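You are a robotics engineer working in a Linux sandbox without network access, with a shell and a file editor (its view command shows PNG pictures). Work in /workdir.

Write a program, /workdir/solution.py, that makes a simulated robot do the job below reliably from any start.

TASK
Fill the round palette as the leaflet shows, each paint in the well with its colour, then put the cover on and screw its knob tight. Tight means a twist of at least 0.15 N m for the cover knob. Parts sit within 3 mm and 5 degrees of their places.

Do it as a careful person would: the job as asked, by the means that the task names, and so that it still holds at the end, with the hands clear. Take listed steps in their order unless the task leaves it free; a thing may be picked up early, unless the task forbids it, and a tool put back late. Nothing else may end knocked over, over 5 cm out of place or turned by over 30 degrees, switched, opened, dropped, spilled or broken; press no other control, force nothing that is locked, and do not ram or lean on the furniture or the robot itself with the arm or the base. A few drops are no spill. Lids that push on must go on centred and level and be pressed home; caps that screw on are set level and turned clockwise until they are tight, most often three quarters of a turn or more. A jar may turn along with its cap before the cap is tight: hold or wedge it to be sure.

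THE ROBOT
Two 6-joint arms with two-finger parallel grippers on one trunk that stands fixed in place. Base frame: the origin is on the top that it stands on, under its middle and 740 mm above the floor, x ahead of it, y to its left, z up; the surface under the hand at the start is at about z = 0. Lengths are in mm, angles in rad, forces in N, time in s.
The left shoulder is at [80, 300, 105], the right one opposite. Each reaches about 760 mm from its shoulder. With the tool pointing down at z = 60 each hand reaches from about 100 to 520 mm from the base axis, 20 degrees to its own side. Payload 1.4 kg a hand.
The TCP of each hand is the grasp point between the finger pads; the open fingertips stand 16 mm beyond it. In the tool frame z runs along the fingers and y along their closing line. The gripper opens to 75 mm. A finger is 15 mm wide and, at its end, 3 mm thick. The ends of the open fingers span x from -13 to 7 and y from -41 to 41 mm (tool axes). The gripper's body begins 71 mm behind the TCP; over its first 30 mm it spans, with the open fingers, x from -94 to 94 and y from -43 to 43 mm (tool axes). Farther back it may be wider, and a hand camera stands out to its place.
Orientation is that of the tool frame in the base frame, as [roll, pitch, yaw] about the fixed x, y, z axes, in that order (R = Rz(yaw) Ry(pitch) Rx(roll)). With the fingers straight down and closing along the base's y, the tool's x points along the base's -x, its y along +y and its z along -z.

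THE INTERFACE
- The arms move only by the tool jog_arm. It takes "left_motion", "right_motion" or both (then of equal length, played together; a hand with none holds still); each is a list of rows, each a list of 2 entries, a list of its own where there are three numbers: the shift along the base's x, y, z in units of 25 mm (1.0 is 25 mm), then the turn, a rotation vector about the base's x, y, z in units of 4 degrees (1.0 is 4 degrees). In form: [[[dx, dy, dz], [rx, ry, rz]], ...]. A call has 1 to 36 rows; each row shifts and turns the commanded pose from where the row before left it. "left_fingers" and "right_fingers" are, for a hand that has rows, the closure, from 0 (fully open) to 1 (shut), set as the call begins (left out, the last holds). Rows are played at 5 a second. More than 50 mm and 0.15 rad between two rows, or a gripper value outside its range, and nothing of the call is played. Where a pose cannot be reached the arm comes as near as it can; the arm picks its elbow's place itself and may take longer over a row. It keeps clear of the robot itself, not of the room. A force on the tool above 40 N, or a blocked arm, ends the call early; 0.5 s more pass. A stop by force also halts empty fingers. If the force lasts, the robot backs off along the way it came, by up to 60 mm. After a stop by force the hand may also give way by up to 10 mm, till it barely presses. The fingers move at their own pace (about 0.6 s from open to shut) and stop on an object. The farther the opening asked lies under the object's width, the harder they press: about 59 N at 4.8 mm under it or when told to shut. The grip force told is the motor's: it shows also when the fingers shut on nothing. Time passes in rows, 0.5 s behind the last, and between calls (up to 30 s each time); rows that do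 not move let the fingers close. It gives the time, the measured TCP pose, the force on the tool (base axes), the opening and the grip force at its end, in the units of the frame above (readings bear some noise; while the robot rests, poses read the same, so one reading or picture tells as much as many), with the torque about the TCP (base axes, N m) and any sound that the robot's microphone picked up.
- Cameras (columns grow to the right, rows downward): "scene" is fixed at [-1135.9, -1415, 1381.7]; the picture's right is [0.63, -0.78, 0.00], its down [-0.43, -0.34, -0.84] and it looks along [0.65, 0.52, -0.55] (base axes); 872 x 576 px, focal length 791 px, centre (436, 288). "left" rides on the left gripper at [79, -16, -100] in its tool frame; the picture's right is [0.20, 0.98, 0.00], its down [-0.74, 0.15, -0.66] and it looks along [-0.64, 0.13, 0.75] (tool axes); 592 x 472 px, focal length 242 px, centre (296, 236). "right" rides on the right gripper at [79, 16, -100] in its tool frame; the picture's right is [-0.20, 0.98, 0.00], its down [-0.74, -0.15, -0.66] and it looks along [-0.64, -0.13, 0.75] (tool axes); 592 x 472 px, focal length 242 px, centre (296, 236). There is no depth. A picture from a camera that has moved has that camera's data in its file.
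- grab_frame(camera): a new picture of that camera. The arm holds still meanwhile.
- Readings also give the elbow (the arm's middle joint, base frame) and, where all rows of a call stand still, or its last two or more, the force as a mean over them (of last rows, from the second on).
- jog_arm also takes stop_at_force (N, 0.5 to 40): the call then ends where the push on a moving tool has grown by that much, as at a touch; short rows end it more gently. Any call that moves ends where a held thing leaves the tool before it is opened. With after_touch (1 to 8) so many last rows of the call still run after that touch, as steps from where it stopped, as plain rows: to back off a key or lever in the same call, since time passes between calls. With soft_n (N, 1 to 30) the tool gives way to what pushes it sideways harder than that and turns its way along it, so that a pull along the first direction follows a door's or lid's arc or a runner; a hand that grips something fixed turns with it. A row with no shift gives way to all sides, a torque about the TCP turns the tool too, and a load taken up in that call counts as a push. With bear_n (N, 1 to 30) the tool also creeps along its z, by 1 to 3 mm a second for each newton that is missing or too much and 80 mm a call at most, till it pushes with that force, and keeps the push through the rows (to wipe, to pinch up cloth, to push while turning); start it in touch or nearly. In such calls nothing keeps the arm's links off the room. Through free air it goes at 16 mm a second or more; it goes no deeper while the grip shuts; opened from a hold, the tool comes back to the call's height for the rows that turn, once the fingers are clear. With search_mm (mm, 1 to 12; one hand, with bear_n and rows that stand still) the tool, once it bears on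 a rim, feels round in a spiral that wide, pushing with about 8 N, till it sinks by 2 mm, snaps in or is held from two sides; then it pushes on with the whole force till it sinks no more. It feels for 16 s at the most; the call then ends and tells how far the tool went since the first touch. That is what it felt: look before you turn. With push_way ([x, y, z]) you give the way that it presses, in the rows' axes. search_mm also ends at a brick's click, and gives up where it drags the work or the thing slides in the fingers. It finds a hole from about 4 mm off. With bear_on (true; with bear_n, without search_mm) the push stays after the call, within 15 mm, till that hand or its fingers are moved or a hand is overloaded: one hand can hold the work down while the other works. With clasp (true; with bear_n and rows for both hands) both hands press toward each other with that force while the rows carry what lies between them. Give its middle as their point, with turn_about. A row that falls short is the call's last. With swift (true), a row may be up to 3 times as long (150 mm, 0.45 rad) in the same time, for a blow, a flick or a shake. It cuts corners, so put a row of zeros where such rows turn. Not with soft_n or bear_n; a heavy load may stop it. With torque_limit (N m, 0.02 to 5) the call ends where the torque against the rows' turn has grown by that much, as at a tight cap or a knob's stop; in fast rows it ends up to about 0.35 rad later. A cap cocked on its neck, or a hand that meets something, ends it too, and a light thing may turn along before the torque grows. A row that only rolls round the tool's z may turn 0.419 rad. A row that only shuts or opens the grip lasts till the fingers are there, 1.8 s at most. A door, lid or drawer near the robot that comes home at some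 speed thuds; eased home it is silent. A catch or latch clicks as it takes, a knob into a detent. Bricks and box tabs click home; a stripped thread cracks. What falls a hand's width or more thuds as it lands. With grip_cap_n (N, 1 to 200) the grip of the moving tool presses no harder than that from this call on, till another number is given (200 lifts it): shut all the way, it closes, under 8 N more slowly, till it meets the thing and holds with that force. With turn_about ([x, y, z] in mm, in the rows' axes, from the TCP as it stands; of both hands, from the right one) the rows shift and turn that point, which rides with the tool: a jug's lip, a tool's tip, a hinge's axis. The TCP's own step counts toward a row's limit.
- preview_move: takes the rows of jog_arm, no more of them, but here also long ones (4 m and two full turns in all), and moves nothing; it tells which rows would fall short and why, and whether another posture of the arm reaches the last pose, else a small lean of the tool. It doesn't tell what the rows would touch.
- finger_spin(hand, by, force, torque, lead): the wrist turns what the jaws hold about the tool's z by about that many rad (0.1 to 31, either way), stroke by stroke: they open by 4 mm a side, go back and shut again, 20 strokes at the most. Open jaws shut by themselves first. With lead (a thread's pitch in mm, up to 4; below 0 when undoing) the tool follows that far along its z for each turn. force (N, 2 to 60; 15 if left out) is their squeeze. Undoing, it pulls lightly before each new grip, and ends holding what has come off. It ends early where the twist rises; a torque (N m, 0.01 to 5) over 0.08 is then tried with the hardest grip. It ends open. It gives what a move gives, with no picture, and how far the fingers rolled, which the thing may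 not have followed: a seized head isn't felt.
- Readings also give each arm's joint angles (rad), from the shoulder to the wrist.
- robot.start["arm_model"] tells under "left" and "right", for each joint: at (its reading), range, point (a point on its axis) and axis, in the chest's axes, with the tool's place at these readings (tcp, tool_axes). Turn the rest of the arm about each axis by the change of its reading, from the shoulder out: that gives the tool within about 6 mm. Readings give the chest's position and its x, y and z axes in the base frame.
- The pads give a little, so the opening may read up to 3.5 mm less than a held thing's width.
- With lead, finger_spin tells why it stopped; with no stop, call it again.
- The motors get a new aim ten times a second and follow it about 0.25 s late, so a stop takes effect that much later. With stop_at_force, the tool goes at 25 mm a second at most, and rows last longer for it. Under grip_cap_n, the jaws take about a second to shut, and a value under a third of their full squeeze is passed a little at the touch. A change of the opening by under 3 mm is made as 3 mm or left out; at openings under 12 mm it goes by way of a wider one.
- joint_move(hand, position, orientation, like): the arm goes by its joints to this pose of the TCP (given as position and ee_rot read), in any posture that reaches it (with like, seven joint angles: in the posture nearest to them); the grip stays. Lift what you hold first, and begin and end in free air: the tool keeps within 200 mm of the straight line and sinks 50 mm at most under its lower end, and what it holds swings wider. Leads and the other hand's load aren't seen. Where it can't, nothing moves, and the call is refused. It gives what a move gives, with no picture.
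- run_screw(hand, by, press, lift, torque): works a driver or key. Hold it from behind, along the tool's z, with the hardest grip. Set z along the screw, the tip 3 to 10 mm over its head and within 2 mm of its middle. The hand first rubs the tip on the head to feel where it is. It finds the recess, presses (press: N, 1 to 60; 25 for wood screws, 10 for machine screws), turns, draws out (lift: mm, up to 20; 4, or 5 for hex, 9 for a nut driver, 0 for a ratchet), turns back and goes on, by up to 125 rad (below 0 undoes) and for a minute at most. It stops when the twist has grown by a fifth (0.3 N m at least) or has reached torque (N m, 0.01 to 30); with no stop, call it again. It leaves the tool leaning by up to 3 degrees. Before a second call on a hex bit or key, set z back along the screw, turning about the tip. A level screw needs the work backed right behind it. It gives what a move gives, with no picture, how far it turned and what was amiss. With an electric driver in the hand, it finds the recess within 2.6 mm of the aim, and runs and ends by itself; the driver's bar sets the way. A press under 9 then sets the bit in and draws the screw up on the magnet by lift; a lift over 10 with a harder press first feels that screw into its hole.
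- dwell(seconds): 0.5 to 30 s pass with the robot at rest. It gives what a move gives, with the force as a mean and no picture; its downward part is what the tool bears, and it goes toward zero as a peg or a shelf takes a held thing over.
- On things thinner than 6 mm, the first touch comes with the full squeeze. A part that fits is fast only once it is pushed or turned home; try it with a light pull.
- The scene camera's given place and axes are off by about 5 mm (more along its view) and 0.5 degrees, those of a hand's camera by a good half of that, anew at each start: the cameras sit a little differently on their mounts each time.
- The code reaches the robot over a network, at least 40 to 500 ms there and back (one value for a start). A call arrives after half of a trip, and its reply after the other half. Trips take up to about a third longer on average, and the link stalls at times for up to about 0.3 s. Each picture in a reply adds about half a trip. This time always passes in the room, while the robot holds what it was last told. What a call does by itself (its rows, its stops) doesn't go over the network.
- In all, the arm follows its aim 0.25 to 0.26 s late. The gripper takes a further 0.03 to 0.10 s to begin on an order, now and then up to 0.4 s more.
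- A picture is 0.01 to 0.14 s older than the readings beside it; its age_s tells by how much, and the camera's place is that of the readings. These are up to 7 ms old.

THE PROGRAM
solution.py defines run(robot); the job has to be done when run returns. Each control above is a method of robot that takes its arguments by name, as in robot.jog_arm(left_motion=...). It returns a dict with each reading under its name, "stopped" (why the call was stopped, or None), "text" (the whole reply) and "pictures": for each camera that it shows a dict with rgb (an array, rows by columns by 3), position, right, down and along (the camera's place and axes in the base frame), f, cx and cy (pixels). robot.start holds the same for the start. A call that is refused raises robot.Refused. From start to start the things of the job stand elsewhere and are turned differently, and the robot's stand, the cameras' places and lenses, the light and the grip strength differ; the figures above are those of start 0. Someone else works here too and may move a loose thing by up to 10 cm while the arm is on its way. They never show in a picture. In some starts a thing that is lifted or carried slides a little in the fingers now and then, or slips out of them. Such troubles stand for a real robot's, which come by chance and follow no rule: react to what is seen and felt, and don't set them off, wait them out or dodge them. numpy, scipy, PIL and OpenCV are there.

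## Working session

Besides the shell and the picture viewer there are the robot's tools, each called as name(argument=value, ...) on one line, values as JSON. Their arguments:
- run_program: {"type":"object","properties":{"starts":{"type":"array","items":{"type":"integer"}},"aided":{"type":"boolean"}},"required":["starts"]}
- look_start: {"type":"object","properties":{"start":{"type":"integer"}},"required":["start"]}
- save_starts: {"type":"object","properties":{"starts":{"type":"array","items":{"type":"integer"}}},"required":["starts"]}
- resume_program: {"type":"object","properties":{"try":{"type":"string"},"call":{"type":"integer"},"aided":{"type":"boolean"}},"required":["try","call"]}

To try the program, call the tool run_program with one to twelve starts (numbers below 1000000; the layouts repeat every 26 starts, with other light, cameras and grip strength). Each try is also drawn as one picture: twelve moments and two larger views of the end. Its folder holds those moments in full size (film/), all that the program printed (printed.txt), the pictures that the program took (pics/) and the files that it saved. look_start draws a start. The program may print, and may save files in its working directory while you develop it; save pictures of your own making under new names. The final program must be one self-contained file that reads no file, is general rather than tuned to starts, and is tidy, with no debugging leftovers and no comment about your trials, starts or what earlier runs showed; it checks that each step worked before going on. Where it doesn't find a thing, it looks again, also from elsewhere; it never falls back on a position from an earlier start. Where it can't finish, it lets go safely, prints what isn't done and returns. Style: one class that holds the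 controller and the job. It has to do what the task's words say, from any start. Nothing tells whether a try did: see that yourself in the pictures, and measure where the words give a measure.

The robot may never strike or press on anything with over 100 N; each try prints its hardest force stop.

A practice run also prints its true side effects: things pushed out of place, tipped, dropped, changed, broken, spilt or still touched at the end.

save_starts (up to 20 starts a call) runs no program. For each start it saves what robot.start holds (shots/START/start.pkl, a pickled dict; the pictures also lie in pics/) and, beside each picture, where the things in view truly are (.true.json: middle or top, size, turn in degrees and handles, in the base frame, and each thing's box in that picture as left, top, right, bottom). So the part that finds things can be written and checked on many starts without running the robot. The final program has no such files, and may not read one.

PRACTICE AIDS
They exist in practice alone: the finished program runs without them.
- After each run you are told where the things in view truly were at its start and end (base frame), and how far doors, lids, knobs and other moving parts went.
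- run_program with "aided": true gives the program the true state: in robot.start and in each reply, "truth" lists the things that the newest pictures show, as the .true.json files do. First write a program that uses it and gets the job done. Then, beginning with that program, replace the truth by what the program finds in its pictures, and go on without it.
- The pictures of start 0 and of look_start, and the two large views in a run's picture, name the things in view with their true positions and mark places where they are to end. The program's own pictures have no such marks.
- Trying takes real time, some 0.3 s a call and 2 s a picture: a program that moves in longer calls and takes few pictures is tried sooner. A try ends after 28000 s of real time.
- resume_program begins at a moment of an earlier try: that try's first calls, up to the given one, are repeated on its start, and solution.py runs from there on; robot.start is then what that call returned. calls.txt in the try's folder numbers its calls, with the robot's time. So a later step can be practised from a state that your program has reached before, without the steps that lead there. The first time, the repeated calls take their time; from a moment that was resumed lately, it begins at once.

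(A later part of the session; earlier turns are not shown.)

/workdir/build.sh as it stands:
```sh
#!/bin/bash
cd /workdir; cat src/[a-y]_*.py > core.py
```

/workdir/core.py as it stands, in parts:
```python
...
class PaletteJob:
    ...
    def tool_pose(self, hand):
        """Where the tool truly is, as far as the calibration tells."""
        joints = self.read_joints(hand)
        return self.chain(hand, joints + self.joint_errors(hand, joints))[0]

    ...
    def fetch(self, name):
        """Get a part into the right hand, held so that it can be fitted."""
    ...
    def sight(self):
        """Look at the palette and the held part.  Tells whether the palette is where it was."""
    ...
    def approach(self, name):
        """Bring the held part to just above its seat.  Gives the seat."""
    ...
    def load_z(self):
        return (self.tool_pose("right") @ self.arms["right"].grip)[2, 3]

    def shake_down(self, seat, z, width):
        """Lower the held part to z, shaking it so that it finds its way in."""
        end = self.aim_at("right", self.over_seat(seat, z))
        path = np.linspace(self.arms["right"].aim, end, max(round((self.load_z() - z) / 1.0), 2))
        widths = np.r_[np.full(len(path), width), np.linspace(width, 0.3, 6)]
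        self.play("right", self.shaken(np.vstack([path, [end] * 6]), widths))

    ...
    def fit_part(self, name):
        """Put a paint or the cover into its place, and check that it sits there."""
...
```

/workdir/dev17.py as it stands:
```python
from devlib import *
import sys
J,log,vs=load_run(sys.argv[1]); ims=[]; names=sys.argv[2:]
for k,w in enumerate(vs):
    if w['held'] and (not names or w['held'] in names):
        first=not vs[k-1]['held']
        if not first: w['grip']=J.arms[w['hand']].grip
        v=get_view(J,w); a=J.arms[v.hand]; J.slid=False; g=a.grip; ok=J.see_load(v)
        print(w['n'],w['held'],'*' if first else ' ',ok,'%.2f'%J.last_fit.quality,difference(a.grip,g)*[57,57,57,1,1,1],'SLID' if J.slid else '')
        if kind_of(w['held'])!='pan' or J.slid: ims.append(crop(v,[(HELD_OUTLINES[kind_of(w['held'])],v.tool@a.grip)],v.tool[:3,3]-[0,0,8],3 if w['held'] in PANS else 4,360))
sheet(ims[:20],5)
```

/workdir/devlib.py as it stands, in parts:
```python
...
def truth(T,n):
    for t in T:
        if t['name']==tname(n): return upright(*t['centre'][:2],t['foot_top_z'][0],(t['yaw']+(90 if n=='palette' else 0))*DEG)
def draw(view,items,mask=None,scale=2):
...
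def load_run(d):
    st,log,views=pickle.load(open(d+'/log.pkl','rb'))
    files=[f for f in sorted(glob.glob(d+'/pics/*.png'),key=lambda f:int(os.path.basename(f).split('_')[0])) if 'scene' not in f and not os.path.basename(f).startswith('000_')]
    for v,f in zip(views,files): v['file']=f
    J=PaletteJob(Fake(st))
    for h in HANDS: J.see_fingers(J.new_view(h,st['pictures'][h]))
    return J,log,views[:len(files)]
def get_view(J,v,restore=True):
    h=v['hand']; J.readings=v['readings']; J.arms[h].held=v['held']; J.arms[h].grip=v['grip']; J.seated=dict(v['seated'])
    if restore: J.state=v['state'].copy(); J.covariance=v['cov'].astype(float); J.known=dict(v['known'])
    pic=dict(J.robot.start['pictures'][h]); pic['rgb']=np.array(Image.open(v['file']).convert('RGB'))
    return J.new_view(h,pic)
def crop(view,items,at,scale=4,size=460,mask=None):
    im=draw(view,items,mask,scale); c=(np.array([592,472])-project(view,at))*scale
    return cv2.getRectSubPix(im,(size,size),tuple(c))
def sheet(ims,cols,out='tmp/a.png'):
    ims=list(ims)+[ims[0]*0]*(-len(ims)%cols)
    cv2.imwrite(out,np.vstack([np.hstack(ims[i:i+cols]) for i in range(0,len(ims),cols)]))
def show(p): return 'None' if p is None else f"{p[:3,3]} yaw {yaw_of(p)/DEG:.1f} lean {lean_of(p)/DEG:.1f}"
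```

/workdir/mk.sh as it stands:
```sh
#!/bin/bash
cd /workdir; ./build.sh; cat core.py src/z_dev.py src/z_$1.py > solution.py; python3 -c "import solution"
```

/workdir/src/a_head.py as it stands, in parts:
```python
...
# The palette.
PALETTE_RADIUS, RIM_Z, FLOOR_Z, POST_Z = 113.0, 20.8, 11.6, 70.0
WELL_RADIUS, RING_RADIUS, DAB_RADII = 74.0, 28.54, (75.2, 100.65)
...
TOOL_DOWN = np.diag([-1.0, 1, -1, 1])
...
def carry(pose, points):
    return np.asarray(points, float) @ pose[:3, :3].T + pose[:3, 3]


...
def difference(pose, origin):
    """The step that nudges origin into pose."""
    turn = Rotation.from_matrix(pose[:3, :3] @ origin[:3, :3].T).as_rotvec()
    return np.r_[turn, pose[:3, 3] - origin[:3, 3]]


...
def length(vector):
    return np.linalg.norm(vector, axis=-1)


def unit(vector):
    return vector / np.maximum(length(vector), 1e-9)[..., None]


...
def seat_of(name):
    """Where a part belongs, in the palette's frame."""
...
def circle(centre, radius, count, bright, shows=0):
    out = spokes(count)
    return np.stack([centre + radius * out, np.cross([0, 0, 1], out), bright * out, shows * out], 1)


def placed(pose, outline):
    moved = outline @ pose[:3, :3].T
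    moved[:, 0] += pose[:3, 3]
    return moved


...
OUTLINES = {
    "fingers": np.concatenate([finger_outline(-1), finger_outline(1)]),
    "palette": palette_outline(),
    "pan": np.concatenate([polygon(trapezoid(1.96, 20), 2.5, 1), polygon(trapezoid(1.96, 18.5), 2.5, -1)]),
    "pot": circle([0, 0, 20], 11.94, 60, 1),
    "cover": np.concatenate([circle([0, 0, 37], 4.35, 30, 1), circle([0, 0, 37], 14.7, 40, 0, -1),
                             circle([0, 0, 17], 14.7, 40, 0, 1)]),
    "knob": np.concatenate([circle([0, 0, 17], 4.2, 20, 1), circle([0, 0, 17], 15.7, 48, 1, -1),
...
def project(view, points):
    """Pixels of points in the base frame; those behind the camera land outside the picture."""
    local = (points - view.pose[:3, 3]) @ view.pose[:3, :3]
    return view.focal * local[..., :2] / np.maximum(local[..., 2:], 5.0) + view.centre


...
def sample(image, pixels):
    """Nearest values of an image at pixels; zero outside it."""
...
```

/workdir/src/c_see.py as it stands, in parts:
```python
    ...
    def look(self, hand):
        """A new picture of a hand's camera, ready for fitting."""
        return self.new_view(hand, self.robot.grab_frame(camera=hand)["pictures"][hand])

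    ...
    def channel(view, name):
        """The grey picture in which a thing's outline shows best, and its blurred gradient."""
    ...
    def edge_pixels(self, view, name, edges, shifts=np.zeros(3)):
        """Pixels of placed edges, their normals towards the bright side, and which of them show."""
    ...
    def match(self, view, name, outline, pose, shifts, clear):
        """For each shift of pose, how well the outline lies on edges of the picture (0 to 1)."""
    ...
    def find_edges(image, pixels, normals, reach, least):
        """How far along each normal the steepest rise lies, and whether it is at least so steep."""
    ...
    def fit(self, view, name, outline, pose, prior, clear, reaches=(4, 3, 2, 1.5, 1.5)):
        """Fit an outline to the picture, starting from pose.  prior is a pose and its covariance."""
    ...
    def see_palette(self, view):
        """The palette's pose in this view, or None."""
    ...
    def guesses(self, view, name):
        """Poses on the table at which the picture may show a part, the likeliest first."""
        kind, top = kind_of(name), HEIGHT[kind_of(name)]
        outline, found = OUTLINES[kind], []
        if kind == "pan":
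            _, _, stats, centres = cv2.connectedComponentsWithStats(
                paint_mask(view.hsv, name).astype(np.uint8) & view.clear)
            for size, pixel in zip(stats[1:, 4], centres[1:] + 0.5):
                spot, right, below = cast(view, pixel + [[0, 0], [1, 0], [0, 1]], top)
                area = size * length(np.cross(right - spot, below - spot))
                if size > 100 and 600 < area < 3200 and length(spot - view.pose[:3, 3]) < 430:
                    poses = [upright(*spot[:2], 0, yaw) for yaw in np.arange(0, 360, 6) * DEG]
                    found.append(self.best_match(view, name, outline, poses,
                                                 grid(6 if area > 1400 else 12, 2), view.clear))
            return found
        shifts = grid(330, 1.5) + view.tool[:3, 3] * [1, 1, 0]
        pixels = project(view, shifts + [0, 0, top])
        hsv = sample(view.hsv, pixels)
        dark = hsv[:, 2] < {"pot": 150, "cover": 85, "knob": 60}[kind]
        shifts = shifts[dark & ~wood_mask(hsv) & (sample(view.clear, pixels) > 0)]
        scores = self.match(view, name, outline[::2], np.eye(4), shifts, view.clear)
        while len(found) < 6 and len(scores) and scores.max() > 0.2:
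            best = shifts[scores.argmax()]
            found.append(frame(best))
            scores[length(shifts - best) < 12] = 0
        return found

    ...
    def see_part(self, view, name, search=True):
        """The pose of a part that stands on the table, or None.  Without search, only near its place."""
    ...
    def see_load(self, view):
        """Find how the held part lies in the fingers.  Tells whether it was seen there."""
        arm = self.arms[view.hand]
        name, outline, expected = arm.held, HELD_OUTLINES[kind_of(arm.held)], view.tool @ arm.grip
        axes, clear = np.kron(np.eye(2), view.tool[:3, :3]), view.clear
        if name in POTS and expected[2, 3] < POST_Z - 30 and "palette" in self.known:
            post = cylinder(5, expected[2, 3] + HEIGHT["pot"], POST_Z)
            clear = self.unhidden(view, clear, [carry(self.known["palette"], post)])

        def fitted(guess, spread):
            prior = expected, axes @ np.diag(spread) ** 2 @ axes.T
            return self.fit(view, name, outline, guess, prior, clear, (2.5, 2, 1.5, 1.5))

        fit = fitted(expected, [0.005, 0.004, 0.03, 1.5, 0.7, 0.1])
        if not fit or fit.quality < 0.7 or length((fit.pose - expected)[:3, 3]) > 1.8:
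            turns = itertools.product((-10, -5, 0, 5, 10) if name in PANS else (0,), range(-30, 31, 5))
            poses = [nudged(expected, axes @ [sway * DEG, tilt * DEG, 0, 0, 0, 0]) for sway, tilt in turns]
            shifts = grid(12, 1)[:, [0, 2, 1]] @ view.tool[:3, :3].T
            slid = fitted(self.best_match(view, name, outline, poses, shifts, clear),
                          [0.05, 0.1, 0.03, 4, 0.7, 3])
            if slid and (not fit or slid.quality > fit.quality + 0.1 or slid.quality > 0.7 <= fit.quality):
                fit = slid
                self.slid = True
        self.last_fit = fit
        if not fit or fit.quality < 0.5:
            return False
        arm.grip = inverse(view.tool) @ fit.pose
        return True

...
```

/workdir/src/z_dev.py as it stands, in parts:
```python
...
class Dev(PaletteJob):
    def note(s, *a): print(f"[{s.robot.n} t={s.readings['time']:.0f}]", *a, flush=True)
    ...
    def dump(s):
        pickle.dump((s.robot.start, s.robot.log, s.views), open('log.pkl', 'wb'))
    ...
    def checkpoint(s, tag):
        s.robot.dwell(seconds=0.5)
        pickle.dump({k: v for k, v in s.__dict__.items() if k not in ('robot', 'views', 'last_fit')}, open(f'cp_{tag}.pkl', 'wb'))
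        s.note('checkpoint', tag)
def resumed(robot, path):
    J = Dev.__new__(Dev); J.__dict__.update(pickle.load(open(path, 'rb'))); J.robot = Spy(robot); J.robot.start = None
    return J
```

```bash
cd /workdir && python3 - <<'EOF'
import re
p='src/a_head.py'; s=open(p).read()
s=s.replace('''    "cover": np.concatenate([circle([0, 0, 37], 4.35, 30, 1), circle([0, 0, 37], 14.7, 40, 0, -1),
                             circle([0, 0, 17], 14.7, 40, 0, 1)]),''','''    "cover": np.concatenate([circle([0, 0, 37], 4.55, 30, 1), circle([0, 0, 37], 14.45, 40, 0, -1),
                             circle([0, 0, 17.3], 14.45, 40, 0, 1)]),''')
open(p,'w').write(s)
p='src/c_see.py'; s=open(p).read()
s=s.replace('''        if not fit or fit.quality < 0.7 or length((fit.pose - expected)[:3, 3]) > 1.8:''','''        quality = fit.quality if fit and length((fit.pose - expected)[:3, 3]) < 1.8 else 0
        if quality < 0.55:''')
s=s.replace('''            if slid and (not fit or slid.quality > fit.quality + 0.1 or slid.quality > 0.7 <= fit.quality):''','''            if slid and slid.quality > max(quality + 0.2, 0.6):''')
s=s.replace('''        if not fit or fit.quality < 0.5:
            return False
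        arm.grip''','''        if not fit or fit.quality < 0.4:
            return False
        arm.grip''')
open(p,'w').write(s)
EOF
./build.sh; python3 dev17.py runs/009_start0 2>&1 | tail -70
```

```text
27 black * True 0.83 [ 0.05 -0.11 -0.   -0.06 -0.27  0.  ] 
29 black   True 0.67 [ 0.04 -0.02  0.01  0.03 -0.07  0.  ] 
31 black   True 0.84 [ 0.12 -0.1   0.   -0.14 -0.18 -0.  ] 
46 grey * True 0.77 [ 0.03 -0.03  0.   -0.04 -0.49  0.01] 
48 grey   True 0.75 [ 0.06  0.03  0.    0.08 -0.08  0.01] 
50 grey   True 0.67 [ 0.02 -0.01  0.   -0.37  0.17  0.  ] 
64 brown * True 0.79 [ 0.09 -0.14  0.   -0.04 -0.5  -0.  ] 
66 brown   True 0.91 [ 0.11 -0.24 -0.01 -0.15 -0.02 -0.  ] 
68 brown   True 0.82 [ 0.14 -0.17  0.01 -0.03 -0.11  0.  ] 
87 pink * True 0.98 [ 0.01 -0.29  0.05 -0.11  0.42 -0.06] 
89 pink   True 0.98 [ 0.04 -0.2   0.11 -0.03 -0.06 -0.04] 
106 pink * True 1.00 [ 0.04 -0.32  0.15 -0.09 -0.43 -0.05] 
108 pink   True 0.88 [ 0.04 -0.11  0.11 -0.06  0.03 -0.01] 
110 pink   True 0.91 [ 0.05 -0.07 -0.06 -0.02 -0.03 -0.02] 
123 red * True 1.00 [-0.08  0.06  0.07 -0.06 -0.29 -0.  ] 
125 red   True 1.00 [-0.07  0.03  0.01  0.06  0.01 -0.01] 
127 red   True 1.00 [ 0.02 -0.02 -0.08 -0.02 -0.01 -0.02] 
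143 orange * True 1.00 [ 0.05  0.04  0.05 -0.01 -0.12  0.  ] 
145 orange   True 1.00 [ 0.13  0.14  0.12  0.16 -0.06  0.02] 
162 orange * True 1.00 [ 0.05 -0.18  0.08  0.25 -0.16 -0.05] 
164 orange   True 1.00 [-0.02  0.03 -0.28  0.14  0.02 -0.02] 
166 orange   True 1.00 [ 0.02 -0.03 -0.01 -0.05  0.03 -0.03] 
179 yellow * True 0.84 [ 0.04 -0.31  0.63 -0.17 -0.25 -0.04] 
181 yellow   True 0.84 [ 0.03 -0.25  0.05 -0.14  0.03 -0.03] 
183 yellow   True 0.84 [ 0.06 -0.14 -0.11 -0.1  -0.02 -0.02] 
196 green * True 0.88 [-0.    0.31 -0.68 -0.03  0.08  0.05] 
198 green   True 0.76 [-0.02  0.13  0.16  0.04 -0.06  0.02] 
200 green   True 0.71 [ 0.01  0.07  0.    0.05 -0.01  0.02] 
215 teal * True 0.85 [-0.03 -0.21  0.18  0.08  0.17 -0.05] 
217 teal   True 0.76 [ 0.01 -0.11  0.02  0.11 -0.   -0.02] 
231 teal * True 0.71 [ 0.   -0.02  0.17  0.29 -0.51 -0.  ] 
233 teal   True 0.91 [ 0.04 -0.21 -0.11 -0.18 -0.02 -0.03] 
235 teal   True 0.97 [-0.01 -0.15  0.08 -0.1  -0.   -0.02] 
252 blue * True 0.58 [ 0.1   0.01  0.05  0.91  0.64 -0.  ] 
254 blue   True 0.60 [ 0.05 -0.01  0.14  0.01 -0.05 -0.01] 
268 blue * True 0.71 [-0.02 -0.02  0.29  1.03 -0.48 -0.  ] 
270 blue   True 0.98 [-0.07 -0.09 -0.07 -0.12  0.07 -0.01] 
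272 blue   True 0.98 [-0.07 -0.1   0.02 -0.03  0.03 -0.01] 
285 purple * True 0.91 [-0.   -0.16 -0.09 -0.06 -0.49 -0.04] 
287 purple   True 0.64 [-0.    0.02  0.21  0.07 -0.1  -0.03] 
299 purple * True 0.78 [-0.01 -0.27  0.13 -0.04 -0.56 -0.05] 
301 purple   True 0.98 [ 0.05 -0.17 -0.33  0.22  0.06 -0.02] 
303 purple   True 0.98 [ 0.03 -0.09  0.02 -0.01 -0.01 -0.01] 
317 cover * True 0.96 [ 0.11  0.03  0.02 -0.45  0.    0.01] 
319 cover   True 0.96 [ 0.07  0.02  0.01  0.01 -0.07  0.  ] 
321 cover   True 0.95 [ 0.06  0.04  0.02  0.05 -0.02  0.01] 
325 cover   True 0.98 [ 0.05  0.04  0.02  0.03 -0.04  0.01] 
329 cover   True 0.96 [ 0.04  0.04  0.01  0.03 -0.04  0.01] 
333 cover   True 0.96 [ 0.04  0.04  0.01  0.02 -0.03  0.01] 
337 cover   True 0.96 [ 0.02  0.04  0.01  0.03 -0.    0.  ] 
341 cover   True 1.00 [ 0.01  0.04  0.01  0.02 -0.01  0.01] 
345 cover   True 0.98 [ 0.03  0.02  0.01  0.   -0.03  0.  ] 
349 cover   True 1.00 [ 0.02  0.04  0.01  0.02 -0.01  0.  ] 
353 cover   True 0.98 [ 0.02  0.4   0.    0.81 -0.    2.36] SLID
```

```bash
cd /workdir && cat > src/z_exp4.py <<'EOF'
def run(robot):
    J = resumed(robot, '/workdir/runs/009_start0/cp_cover.pkl')
    try:
        J.fit_part('cover')
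        J.fetch('knob'); J.checkpoint('knob')
        seat = J.approach('knob')
        J.shake_down(seat, 60, 1.6); J.note('knob z', J.load_z(), J.readings['right_contact_force']); J.sight()
        J.seat = seat
        J.checkpoint('spin')
    finally:
        J.dump()
EOF
./mk.sh exp4; sed -n '300,312p' runs/009_start0/calls.txt | cut -c1-150
```

```text
300 483.4 s jog_arm
301 483.4 s grab_frame
302 486.7 s jog_arm
303 486.7 s grab_frame
304 491.8 s jog_arm
305 492.9 s jog_arm
306 494.1 s jog_arm
307 494.1 s grab_frame
308 495.2 s dwell
309 499.2 s jog_arm
310 499.3 s grab_frame
311 502.1 s jog_arm
312 502.2 s grab_frame
```

resume_program(try="009_start0", call=308, aided=true)

```text
start 0: the program ran to its end; ended at 594 s after 58 calls; force stops 0; side effects: cw knob is still touched; picture: runs/010_start0/film.png
truly, at the start (base frame, mm): round palette middle [337.0, -202.0, 35.0], turned -99.0 degrees; blue paint pan middle [170.0, -81.0, 10.0], turned -1.0 degrees; red paint pan middle [376.0, -13.0, 10.0], turned -1.0 degrees; green paint pan middle [473.0, -15.0, 10.0], turned 12.0 degrees; yellow paint pan middle [216.0, 21.0, 10.0], turned 1.0 degrees; purple paint pan middle [289.0, -14.0, 10.0], turned -13.0 degrees; orange paint pan middle [470.0, 85.0, 10.0], turned -5.0 degrees; teal paint pan middle [245.0, 189.0, 10.0], turned -12.0 degrees; pink paint pan middle [353.0, 81.0, 10.0], turned -27.0 degrees; grey paint pot middle [210.0, -369.0, 10.0], turned -91.0 degrees; black paint pot middle [210.0, -429.0, 10.0], turned -61.0 degrees; brown paint pot middle [223.0, -505.0, 10.0], turned -103.0 degrees; palette cover middle [408.0, -466.0, 18.0], turned -92.0 degrees; cover knob middle [462.0, 195.0, 9.0], turned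 -96.0 degrees; palette leaflet middle [644.0, -154.0, 133.0], turned -92.0 degrees; saucer middle [57.0, -535.0, 14.0], turned -90.0 degrees
truly, at the end (base frame, mm): round palette middle [337.0, -202.0, 35.0], turned -99.0 degrees; blue paint pan middle [293.0, -142.0, 22.0], turned 126.0 degrees; red paint pan middle [326.0, -275.0, 22.0], turned -99.0 degrees; green paint pan middle [397.0, -158.0, 22.0], turned 36.0 degrees; yellow paint pan middle [410.0, -213.0, 22.0], turned -9.0 degrees; purple paint pan middle [264.0, -191.0, 22.0], turned 171.0 degrees; orange paint pan middle [381.0, -261.0, 22.0], turned -54.0 degrees; teal paint pan middle [348.0, -129.0, 22.0], turned 81.0 degrees; pink paint pan middle [277.0, -245.0, 22.0], turned -144.0 degrees; grey paint pot middle [348.0, -229.0, 22.0], turned -128.0 degrees; black paint pot middle [355.0, -180.0, 22.0], turned 35.0 degrees; brown paint pot middle [309.0, -198.0, 22.0], turned -51.0 degrees; palette cover middle [337.0, -202.0, 39.0], turned -44.0 degrees; cover knob middle [337.0, -202.0, 74.0], turned -177.0 degrees; palette leaflet middle [644.0, -154.0, 133.0], turned -92.0 degrees; saucer middle [57.0, -535.0, 14.0], turned -90.0 degrees
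[0 t=494] plan cover right True [ 0.  0. 38.] yaw -30.0 lean 0.0 at [ 404.49 -465.53    0.  ] yaw -1.4 lean 0.0 0.0s
[3 t=502] settle rot [-0.09  0.49  0.02] pos [ 0.11  0.71 -1.49]
[5 t=506] settle rot [0.17 0.14 0.14] pos [ 0.41  1.02 -0.91]
[9 t=508] load cover True rot [0.07 0.04 0.01] pos [-0.08 -0.08  0.  ] q 0.96 w 29.1 
[11 t=512] load cover True rot [0.06 0.03 0.01] pos [ 0.05 -0.03 -0.01] q 0.93 w 29.1 
[12 t=515] settle rot [-0.12  0.27  0.06] pos [-0.14 -0.16 -1.91]
[13 t=515] load cover True rot [0.05 0.04 0.01] pos [-0.02 -0.02 -0.01] q 0.95 w 29.1 
[14 t=520] insert 0 z 54.67512425156028 [1.6, 1.2, 5.0]
[15 t=520] load cover True rot [0.05 0.03 0.01] pos [ 0.04 -0.05 -0.01] q 0.95 w 29.1 
[15 t=520] gauge 1.7290181803554034 [ 2.12  0.48 34.43]
[17 t=524] settle rot [-0.03 -0.08 -0.15] pos [ 0.19 -0.64 -0.13]
[18 t=524] load cover True rot [ 0.03 -0.01 -0.  ] pos [ 0.12  0.04 -0.04] q 0.84 w 29.1 
[19 t=529] insert 1 z 42.44527019857371 [-2.4, -0.7, -2.6]
[23 t=538] seated cover False 0.8285714285714286 [ 0.   -0.01 -0.   -1.74  0.11  2.82]
[23 t=538] plan knob left False [ 0.  0. 20.] yaw 0.0 lean 0.0 at [451.41 198.6    0.  ] yaw -14.6 lean 0.0 0.1s
[27 t=546] settle rot [-0.06  0.39 -0.33] pos [-1.07 -0.06 -1.97]
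[29 t=550] settle rot [-0.02 -0.06  0.13] pos [-0.24  0.31  0.39]
[33 t=552] load knob True rot [-0.07 -0.02  0.  ] pos [-0.39  0.02  0.01] q 0.62 w 30.4 
[35 t=556] load knob True rot [-0.03 -0.04  0.  ] pos [-0.17  0.08  0.01] q 0.74 w 30.4 
[36 t=559] settle rot [ 0.06 -0.09  0.12] pos [ 0.23 -0.31  1.39]
[38 t=562] plan knob right True [ 0.  0. 20.] yaw 105.0 lean 0.0 at [260. -40.   0.] yaw -60.0 lean 0.0 0.0s
[42 t=571] settle rot [0.29 0.   0.04] pos [-1.15 -0.42  2.36]
[44 t=575] settle rot [ 0.02 -0.18  0.01] pos [-0.17 -0.45  1.16]
[46 t=578] settle rot [-0.07 -0.02  0.01] pos [ 0.19 -0.31  0.44]
[50 t=581] load knob True rot [-0.03 -0.03  0.  ] pos [-0.19 -0.48  0.02] q 0.78 w 30.7 
[51 t=581] checkpoint knob
[53 t=585] load knob True rot [ 0.04 -0.01  0.  ] pos [-0.08  0.    0.01] q 0.75 w 30.4 
[54 t=588] settle rot [ 0.09  0.13 -0.12] pos [-0.32  0.94  0.39]
[55 t=588] load knob True rot [ 0.02 -0.02  0.  ] pos [-0.03  0.    0.  ] q 0.69 w 30.4 
[56 t=593] knob z 63.32072737563649 [1.8, 1.5, 2.3]
[57 t=593] load knob True rot [ 0.01 -0.02  0.  ] pos [0.03 0.01 0.01] q 0.75 w 30.4 
[58 t=593] checkpoint spin
```

```bash
cd /workdir && ls runs/010_start0 runs/010_start0/pics | head -50; tail -5 runs/010_start0/calls.txt; cat > dev20.py <<'EOF'
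from devlib import *
import sys
J,log,vs0=load_run('runs/009_start0')
st,log,vs=pickle.load(open('runs/010_start0/log.pkl','rb'))
files=[f for f in sorted(glob.glob('runs/010_start0/pics/*.png'),key=lambda f:int(os.path.basename(f).split('_')[0])) if 'scene' not in f and not os.path.basename(f).startswith('000_')]
print(len(files),len(vs),[v['n'] for v in vs])
for v,f in zip(vs,files[-len(vs):]): v['file']=f
ims=[]
for w in vs:
    if w['n'] in (23,46,53,55,57):
        v=get_view(J,w); a=J.arms[v.hand]
        items=[]
        if w['n']==46:
            p=J.see_part(v,'knob'); print(show(J.last_fit.pose),J.last_fit.quality); ims.append(crop(v,[(OUTLINES['knob'],p)],p[:3,3],5,480)); continue
        P=J.see_palette(v); print(w['n'],show(P),J.last_fit.quality,show(J.last_fit.pose))
        pose=P@seat_of('cover'); out=[]
        for o in (circle([0,0,37],4.55,30,1),circle([0,0,37],14.45,40,0,-1),circle([0,0,17.3],14.45,40,0,1)):
            e=placed(pose,o); px,n,sh=J.edge_pixels(v,'cover',e); u=sh&(sample(v.clear,px)>0)
            off,sharp=J.find_edges(J.channel(v,'cover')[0],px[u],n[u],3,1.5)
            radial=unit((e[u,0]-pose[:3,3])*[1,1,0]); s=((project(v,e[u,0]+radial*.1)-px[u])*n[u]).sum(1)/.1
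            d=(off/s)[sharp]; print(d)
        items=[(OUTLINES['cover'],pose)]
        if w['held']: items.append((OUTLINES['knob'],v.tool@a.grip))
        ims.append(crop(v,items,carry(pose,[0,0,40]),5,480))
        if w['n']==23: ims.append(cv2.resize(draw(v,[(OUTLINES['palette'],P)]),(480,480)))
sheet(ims,3)
EOF
python3 dev20.py
```

```text
runs/010_start0:
calls.txt
cp_knob.pkl
cp_spin.pkl
film
film.png
log.pkl
pics
printed.txt
solution.py

runs/010_start0/pics:
351_right.json
351_right.png
353_right.json
353_right.png
355_right.json
355_right.png
358_right.json
358_right.png
360_right.json
360_right.png
362_right.json
362_right.png
365_right.json
365_right.png
368_right.json
368_right.png
373_right.json
373_right.png
376_left.json
376_left.png
378_left.json
378_left.png
381_left.json
381_left.png
384_left.json
384_left.png
386_left.json
386_left.png
392_right.json
392_right.png
394_right.json
394_right.png
396_right.json
396_right.png
398_right.json
398_right.png
402_right.json
402_right.png
362 587.9 s jog_arm
363 587.9 s grab_frame
364 593.0 s jog_arm
365 593.0 s grab_frame
366 594.1 s dwell
22 22 [2, 4, 6, 9, 11, 13, 15, 18, 23, 26, 28, 30, 33, 35, 41, 43, 45, 47, 50, 53, 55, 57]
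23 [ 327.98 -203.61    0.03] yaw -8.4 lean 0.2 0.8809523809523809 [ 327.9  -203.68    0.18] yaw -8.5 lean 0.3
[-0.79 -0.8  -0.77 -0.48  1.15  0.61  0.01  0.77  0.51  0.43  0.35  0.34  0.45  0.48  0.48  0.46  0.55  0.46  0.42  0.41  0.32  0.28  0.21  0.19  0.19  0.27 -0.91]
[-0.09  0.14  0.29  0.37  0.56  0.38  0.08  0.14  0.42  0.44  0.49  0.78  0.61 -0.42 -0.45 -0.58 -0.6   0.8   0.37  2.41  0.03]
[0.85 0.78 0.78 0.76 0.7  0.69 0.69 0.75 0.7  0.66 0.54 0.6  0.56 0.63 0.62 0.63 0.58 0.66]
53 [ 329.55 -204.07   -0.08] yaw -8.7 lean 0.1 0.8432835820895522 [ 329.56 -204.1    -0.11] yaw -8.7 lean 0.1
[ 2.26 -0.35 -0.39 -0.38  0.22  0.35  0.48  0.51  0.58  0.68  0.61  0.55  0.52  0.45  0.45  0.37  0.31 -1.33  0.    0.59]
[-1.84 -0.17 -0.46 -1.83 -1.47  0.01  0.74  0.54  0.63  0.35  0.1   1.95 -0.38  0.57 -1.68 -2.12]
[0.68 0.7  0.64 0.67 0.72 0.62 0.76 0.7  0.77 0.74 0.65 0.74 0.73 0.75 0.73 0.8  0.71]
55 [ 328.99 -203.57   -0.32] yaw -8.6 lean 0.1 0.8688524590163934 [ 329.03 -203.58   -0.49] yaw -8.5 lean 0.1
[ 0.8   0.65  0.67  0.78  1.54  1.16  1.05  1.21  0.99  0.44  0.16  0.6   0.69  0.71  0.6   0.58  0.63  0.48  0.46  1.62 -0.8  -0.79  2.07  2.21]
[-1.59 -0.07  1.04  0.68  0.47  0.58  0.73  0.43 -0.93  0.07  0.79 -0.29 -0.73]
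[0.77 0.78 0.77 0.77 0.77 0.79 0.83 0.81 0.67 0.68 0.74 0.68 0.71 0.72 0.68 0.83 0.7  0.64]
57 [ 329.42 -204.31   -0.43] yaw -8.6 lean 0.1 0.9069767441860465 [ 329.49 -204.35   -0.65] yaw -8.5 lean 0.1
[-0.48 -0.26  1.88  1.37 -1.37 -1.38]
[-0.44 -0.5   0.71  0.36 -0.02 -0.98  0.14  0.82]
[0.73 0.85 0.82 0.74 0.8  0.73 0.76 0.83 0.74 0.62 0.75 0.73 0.76 0.8  0.81 0.74 0.73 0.64]
```

View /workdir/tmp/a.png

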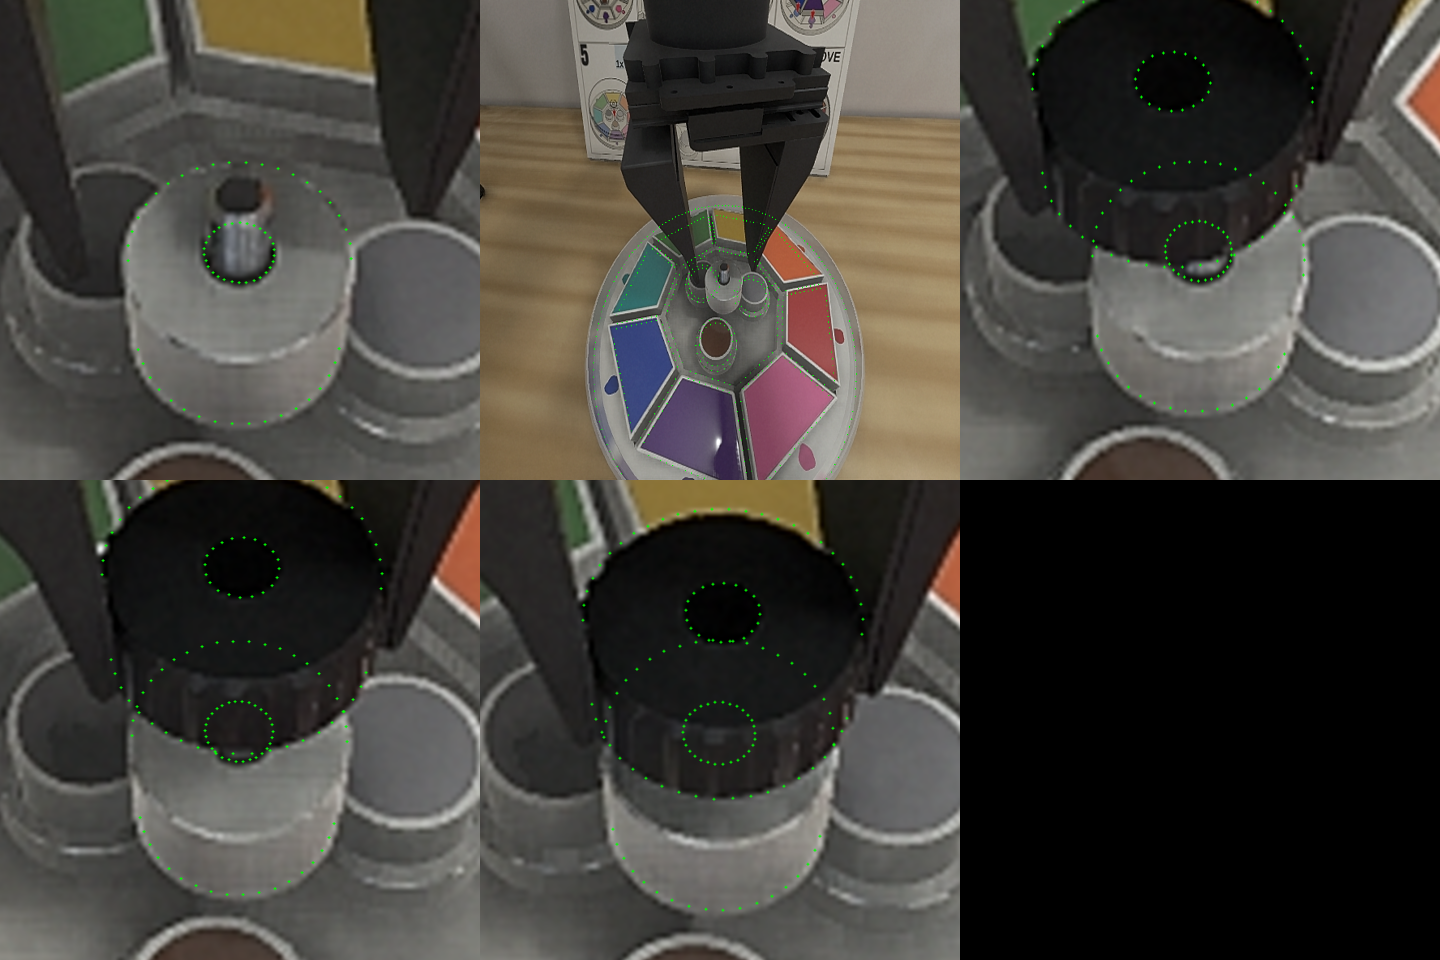

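```bash
cd /workdir && cat >> devlib.py <<'EOF'
def load_resumed(base,d):
    J,_,_=load_run(base)
    st,log,vs=pickle.load(open(d+'/log.pkl','rb'))
    files=[f for f in sorted(glob.glob(d+'/pics/*.png'),key=lambda f:int(os.path.basename(f).split('_')[0])) if 'scene' not in f and not os.path.basename(f).startswith('000_')]
    for v,f in zip(vs,files[-len(vs):]): v['file']=f
    return J,log,vs
EOF
cat > dev21.py <<'EOF'
from devlib import *
J,log,vs=load_resumed('runs/009_start0','runs/010_start0'); ims=[]
for w in vs:
    if w['n'] in (6,11):
        v=get_view(J,w); a=J.arms[v.hand]
        p=v.tool@a.grip if w['held'] else J.see_part(v,'cover')
        o=np.concatenate([circle([0,0,0],111,40,0),circle([0,0,17],111,40,0)])
        ims.append(draw(v,[(o,p)],scale=1.6)[150:])
        ims.append(draw(v,[],scale=1.6)[150:])
sheet(ims,2)
EOF
python3 dev21.py
```

```text
(no output)
```

View /workdir/tmp/a.png

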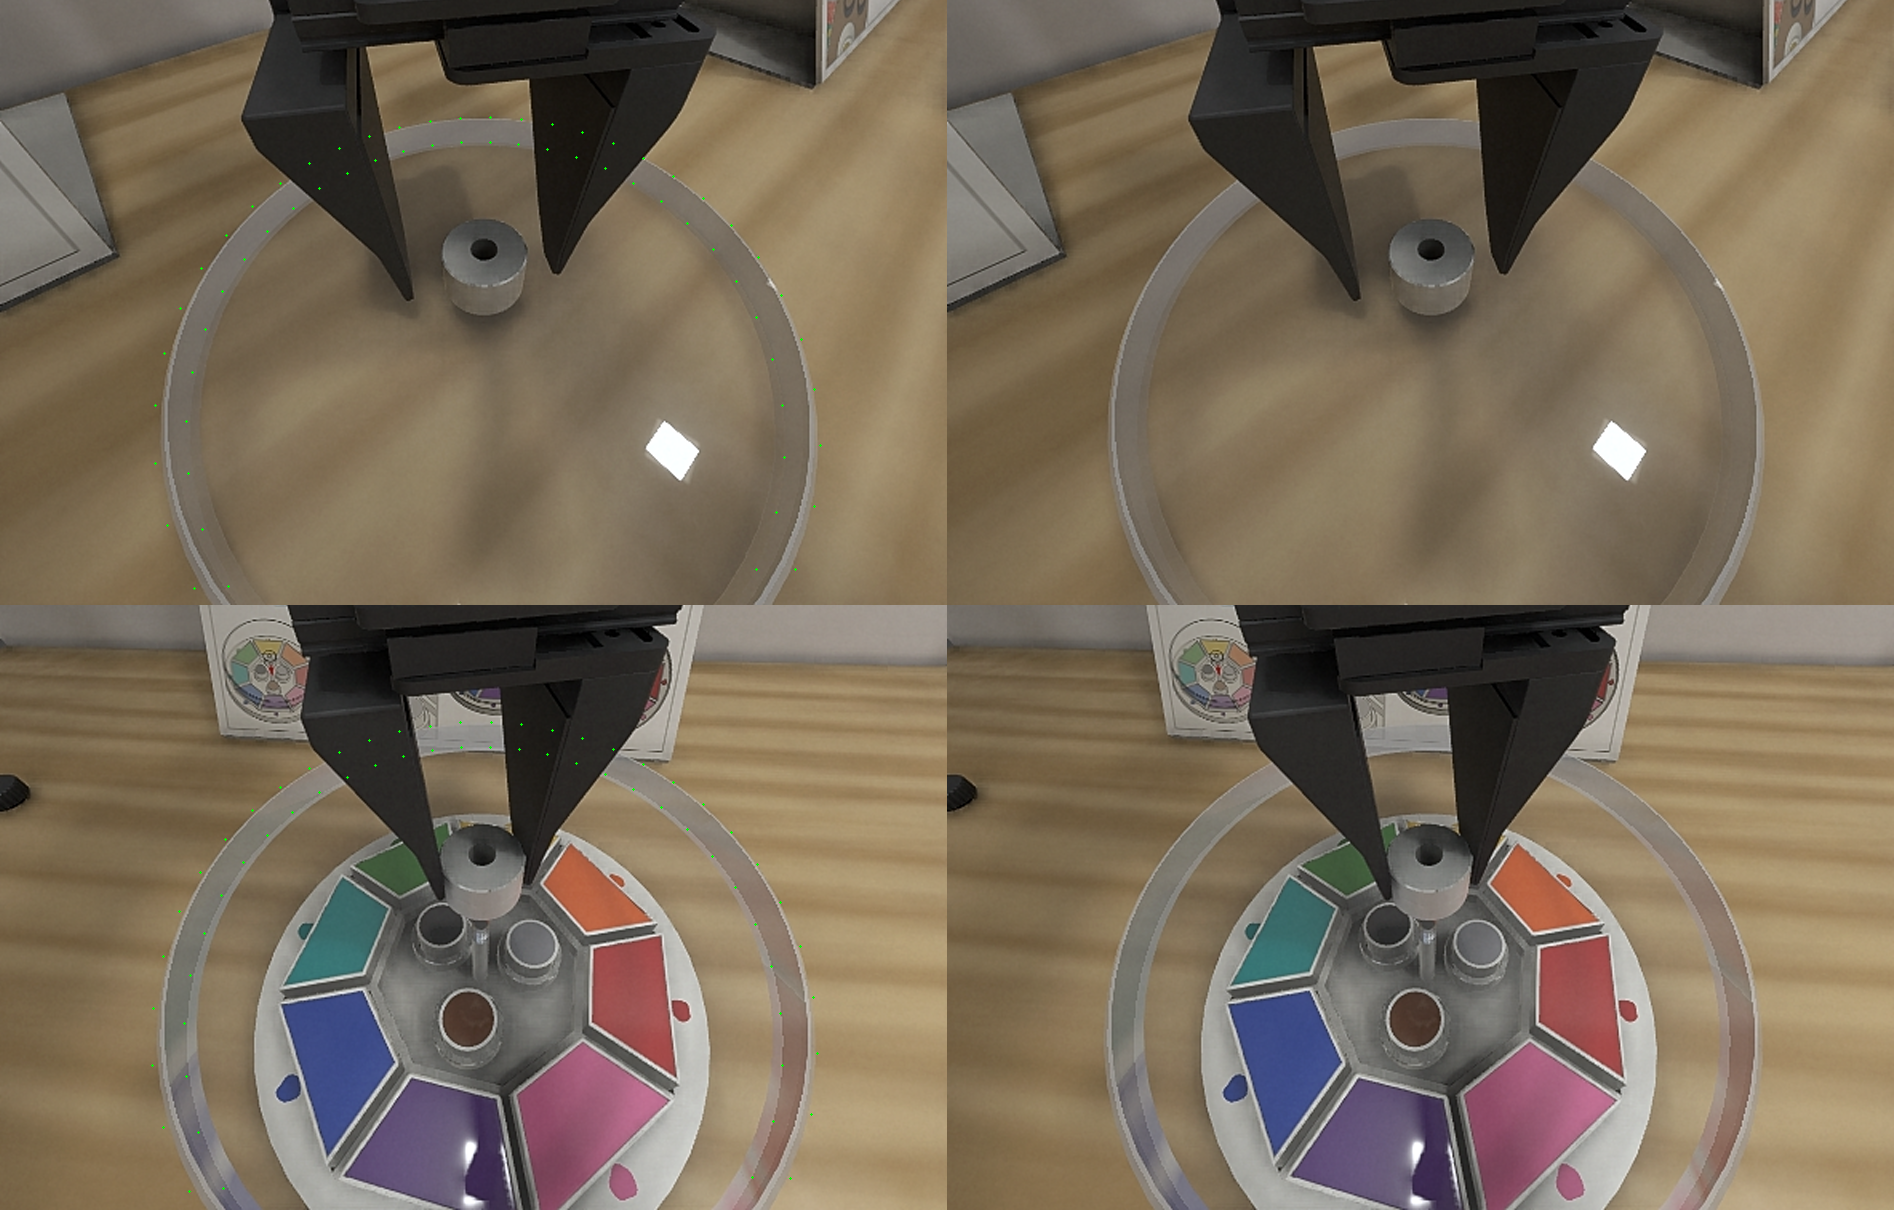

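```bash
cd /workdir && grep seated runs/009_start0/printed.txt; cat > dev22.py <<'EOF'
from devlib import *
J,log,vs=load_resumed('runs/009_start0','runs/010_start0'); ims=[]
hub=np.concatenate([circle([0, 0, 37], 4.8, 30, 1), circle([0, 0, 37], 14.85, 40, 0, -1), circle([0, 0, 17.2], 15, 40, 0, 1)])
for R,Z in ((111,16.6),(110.7,16.6),(111,17)):
  rim=circle([0,0,Z],R,64,-1,-1)
  for w in vs:
    if w['n'] in (2,4,6,9,11,23):
        v=get_view(J,w); a=J.arms[v.hand]
        p=v.tool@a.grip if w['held'] else J.see_palette(v)@seat_of('cover') if w['n']==23 else J.see_part(v,'cover')
        o=np.concatenate([hub,rim])
        f=J.fit(v,'cover',o,p,(p,np.diag([.03,.03,.01,5,5,5])**2),v.clear,(6,5,4,3,2,1.5,1.5))
        g=J.fit(v,'cover',hub,p,(p,np.diag([.005,.005,.01,5,5,5])**2),v.clear)
        print(R,Z,w['n'],'%.2f %.2f'%(f.quality,f.shown),difference(f.pose,p)*[57,57,57,1,1,1],'hub only %.2f'%g.quality,difference(g.pose,p)[3:])
        if R==111 and Z==17 and w['n'] in(6,23): ims.append(draw(v,[(o,f.pose)],scale=1.6)[150:])
sheet(ims,2)
EOF
python3 dev22.py
```

```text
[35 t=51] seated black True 1.0 [0.   0.01 0.   0.4  0.04 0.13]
[54 t=79] seated grey True 1.0 [-0.    0.    0.    0.1  -0.08  0.71]
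[72 t=108] seated brown True 1.0 [ 0.   -0.   -0.    0.02 -0.23  0.19]
[114 t=182] seated pink True 1.0 [ 0.    0.01 -0.   -0.69  0.79  1.51]
[131 t=211] seated red True 1.0 [-0.01  0.01  0.   -0.02  0.03  0.61]
[170 t=279] seated orange True 1.0 [-0.01  0.01  0.   -0.34  0.18  0.88]
[187 t=307] seated yellow True 1.0 [-0.01  0.    0.    0.18  0.51  0.61]
[204 t=334] seated green True 1.0 [ 0.    0.01 -0.   -0.17 -0.17  0.66]
[239 t=388] seated teal True 1.0 [ 0.01  0.01 -0.   -0.06 -0.26 -0.26]
[276 t=445] seated blue True 0.9859154929577465 [-0.    0.02  0.   -0.24 -0.08  0.47]
[307 t=494] seated purple True 1.0 [-0.01  0.01  0.   -0.21  0.09 -0.1 ]
111 16.6 2 0.93 0.82 [-0.81  0.12  0.    1.34 -1.9  -3.28] hub only 1.00 [ 1.42 -1.54 -3.47]
111 16.6 4 0.92 0.82 [-0.93  0.16  0.    1.19 -1.62 -2.38] hub only 0.97 [ 1.68 -1.6  -3.59]
111 16.6 6 0.87 0.79 [-0.77  0.16  0.    0.98 -1.39 -1.61] hub only 0.97 [ 1.66 -1.59 -3.14]
111 16.6 9 0.88 0.67 [-0.69 -0.07  0.    0.95 -1.41 -1.45] hub only 0.98 [ 1.55 -1.68 -2.98]
111 16.6 11 0.86 0.67 [-0.33 -0.55 -0.    1.58 -0.17 -1.42] hub only 0.95 [ 1.94  0.01 -2.61]
111 16.6 23 0.74 0.81 [ 0.01 -0.01 -0.    0.15  0.11 -0.61] hub only 0.81 [-0.18  0.06  0.11]
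110.7 16.6 2 0.93 0.82 [-0.81  0.1   0.    1.19 -1.72 -2.84] hub only 1.00 [ 1.41 -1.54 -3.45]
110.7 16.6 4 0.91 0.82 [-0.94  0.15  0.    1.06 -1.5  -2.04] hub only 0.97 [ 1.68 -1.61 -3.6 ]
110.7 16.6 6 0.79 0.79 [-0.77  0.17  0.    0.83 -1.24 -1.26] hub only 0.97 [ 1.67 -1.6  -3.15]
110.7 16.6 9 0.81 0.67 [-0.69 -0.07  0.    0.8  -1.26 -1.1 ] hub only 0.98 [ 1.55 -1.68 -2.98]
110.7 16.6 11 0.83 0.67 [-0.33 -0.55  0.    1.36 -0.18 -1.07] hub only 0.95 [ 1.94  0.01 -2.61]
110.7 16.6 23 0.75 0.81 [ 0.01 -0.05 -0.   -0.02  0.08 -0.24] hub only 0.81 [-0.18  0.05  0.13]
111 17 2 0.95 0.82 [-0.7   0.15  0.    1.43 -1.95 -3.56] hub only 1.00 [ 1.41 -1.54 -3.45]
111 17 4 0.95 0.82 [-0.84  0.2   0.    1.29 -1.69 -2.7 ] hub only 0.97 [ 1.68 -1.61 -3.6 ]
111 17 6 0.91 0.79 [-0.67  0.21  0.    1.09 -1.47 -1.92] hub only 0.97 [ 1.66 -1.59 -3.14]
111 17 9 0.92 0.67 [-0.56  0.05  0.    1.04 -1.49 -1.8 ] hub only 0.98 [ 1.55 -1.68 -2.98]
111 17 11 0.89 0.67 [-0.33 -0.38 -0.    1.7  -0.16 -1.76] hub only 0.95 [ 1.94  0.01 -2.61]
111 17 23 0.81 0.81 [-0.05 -0.32 -0.    0.83  0.14 -1.52] hub only 0.81 [-0.19  0.07  0.12]
```

```bash
cd /workdir && python3 - <<'EOF'
p='src/a_head.py'; s=open(p).read()
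s=s.replace('''    "cover": np.concatenate([circle([0, 0, 37], 4.55, 30, 1), circle([0, 0, 37], 14.45, 40, 0, -1),
                             circle([0, 0, 17.3], 14.45, 40, 0, 1)]),''','''    "cover": np.concatenate([circle([0, 0, 37], 4.75, 30, 1), circle([0, 0, 37], 14.75, 40, 0, -1),
                             circle([0, 0, 17.2], 14.9, 40, 0, 1), circle([0, 0, 16.6], 110.7, 48, -1, -1)]),''')
s=s.replace("113.0, 20.8, 11.6, 70.0","113.0, 20.8, 12.0, 70.0")
open(p,'w').write(s)
p='src/c_see.py'; s=open(p).read()
s=s.replace('''        scores = self.match(view, name, outline[::2], np.eye(4), shifts, view.clear)''','''        middle = outline[length(outline[:, 0]) < 50]
        scores = self.match(view, name, middle[::2], np.eye(4), shifts, view.clear)''')
open(p,'w').write(s)
EOF
cat > src/z_exp5.py <<'EOF'
def run(robot):
    J = resumed(robot, '/workdir/runs/010_start0/cp_spin.pkl')
    try:
        for i in range(4):
            r = J.robot.finger_spin(hand='right', by=6.3, force=20, torque=0.3, lead=1.25)
            J.readings = r
            print(r['text'])
            J.note(show(J.tool_pose('right') @ TOOL_DOWN))
            v = J.look('right'); J.note('palette', show(J.see_palette(v)), J.robot.truth.get('cover knob'), J.robot.truth.get('round palette'))
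    finally:
        J.dump()
EOF
./mk.sh exp5
```

```text
(no output)
```

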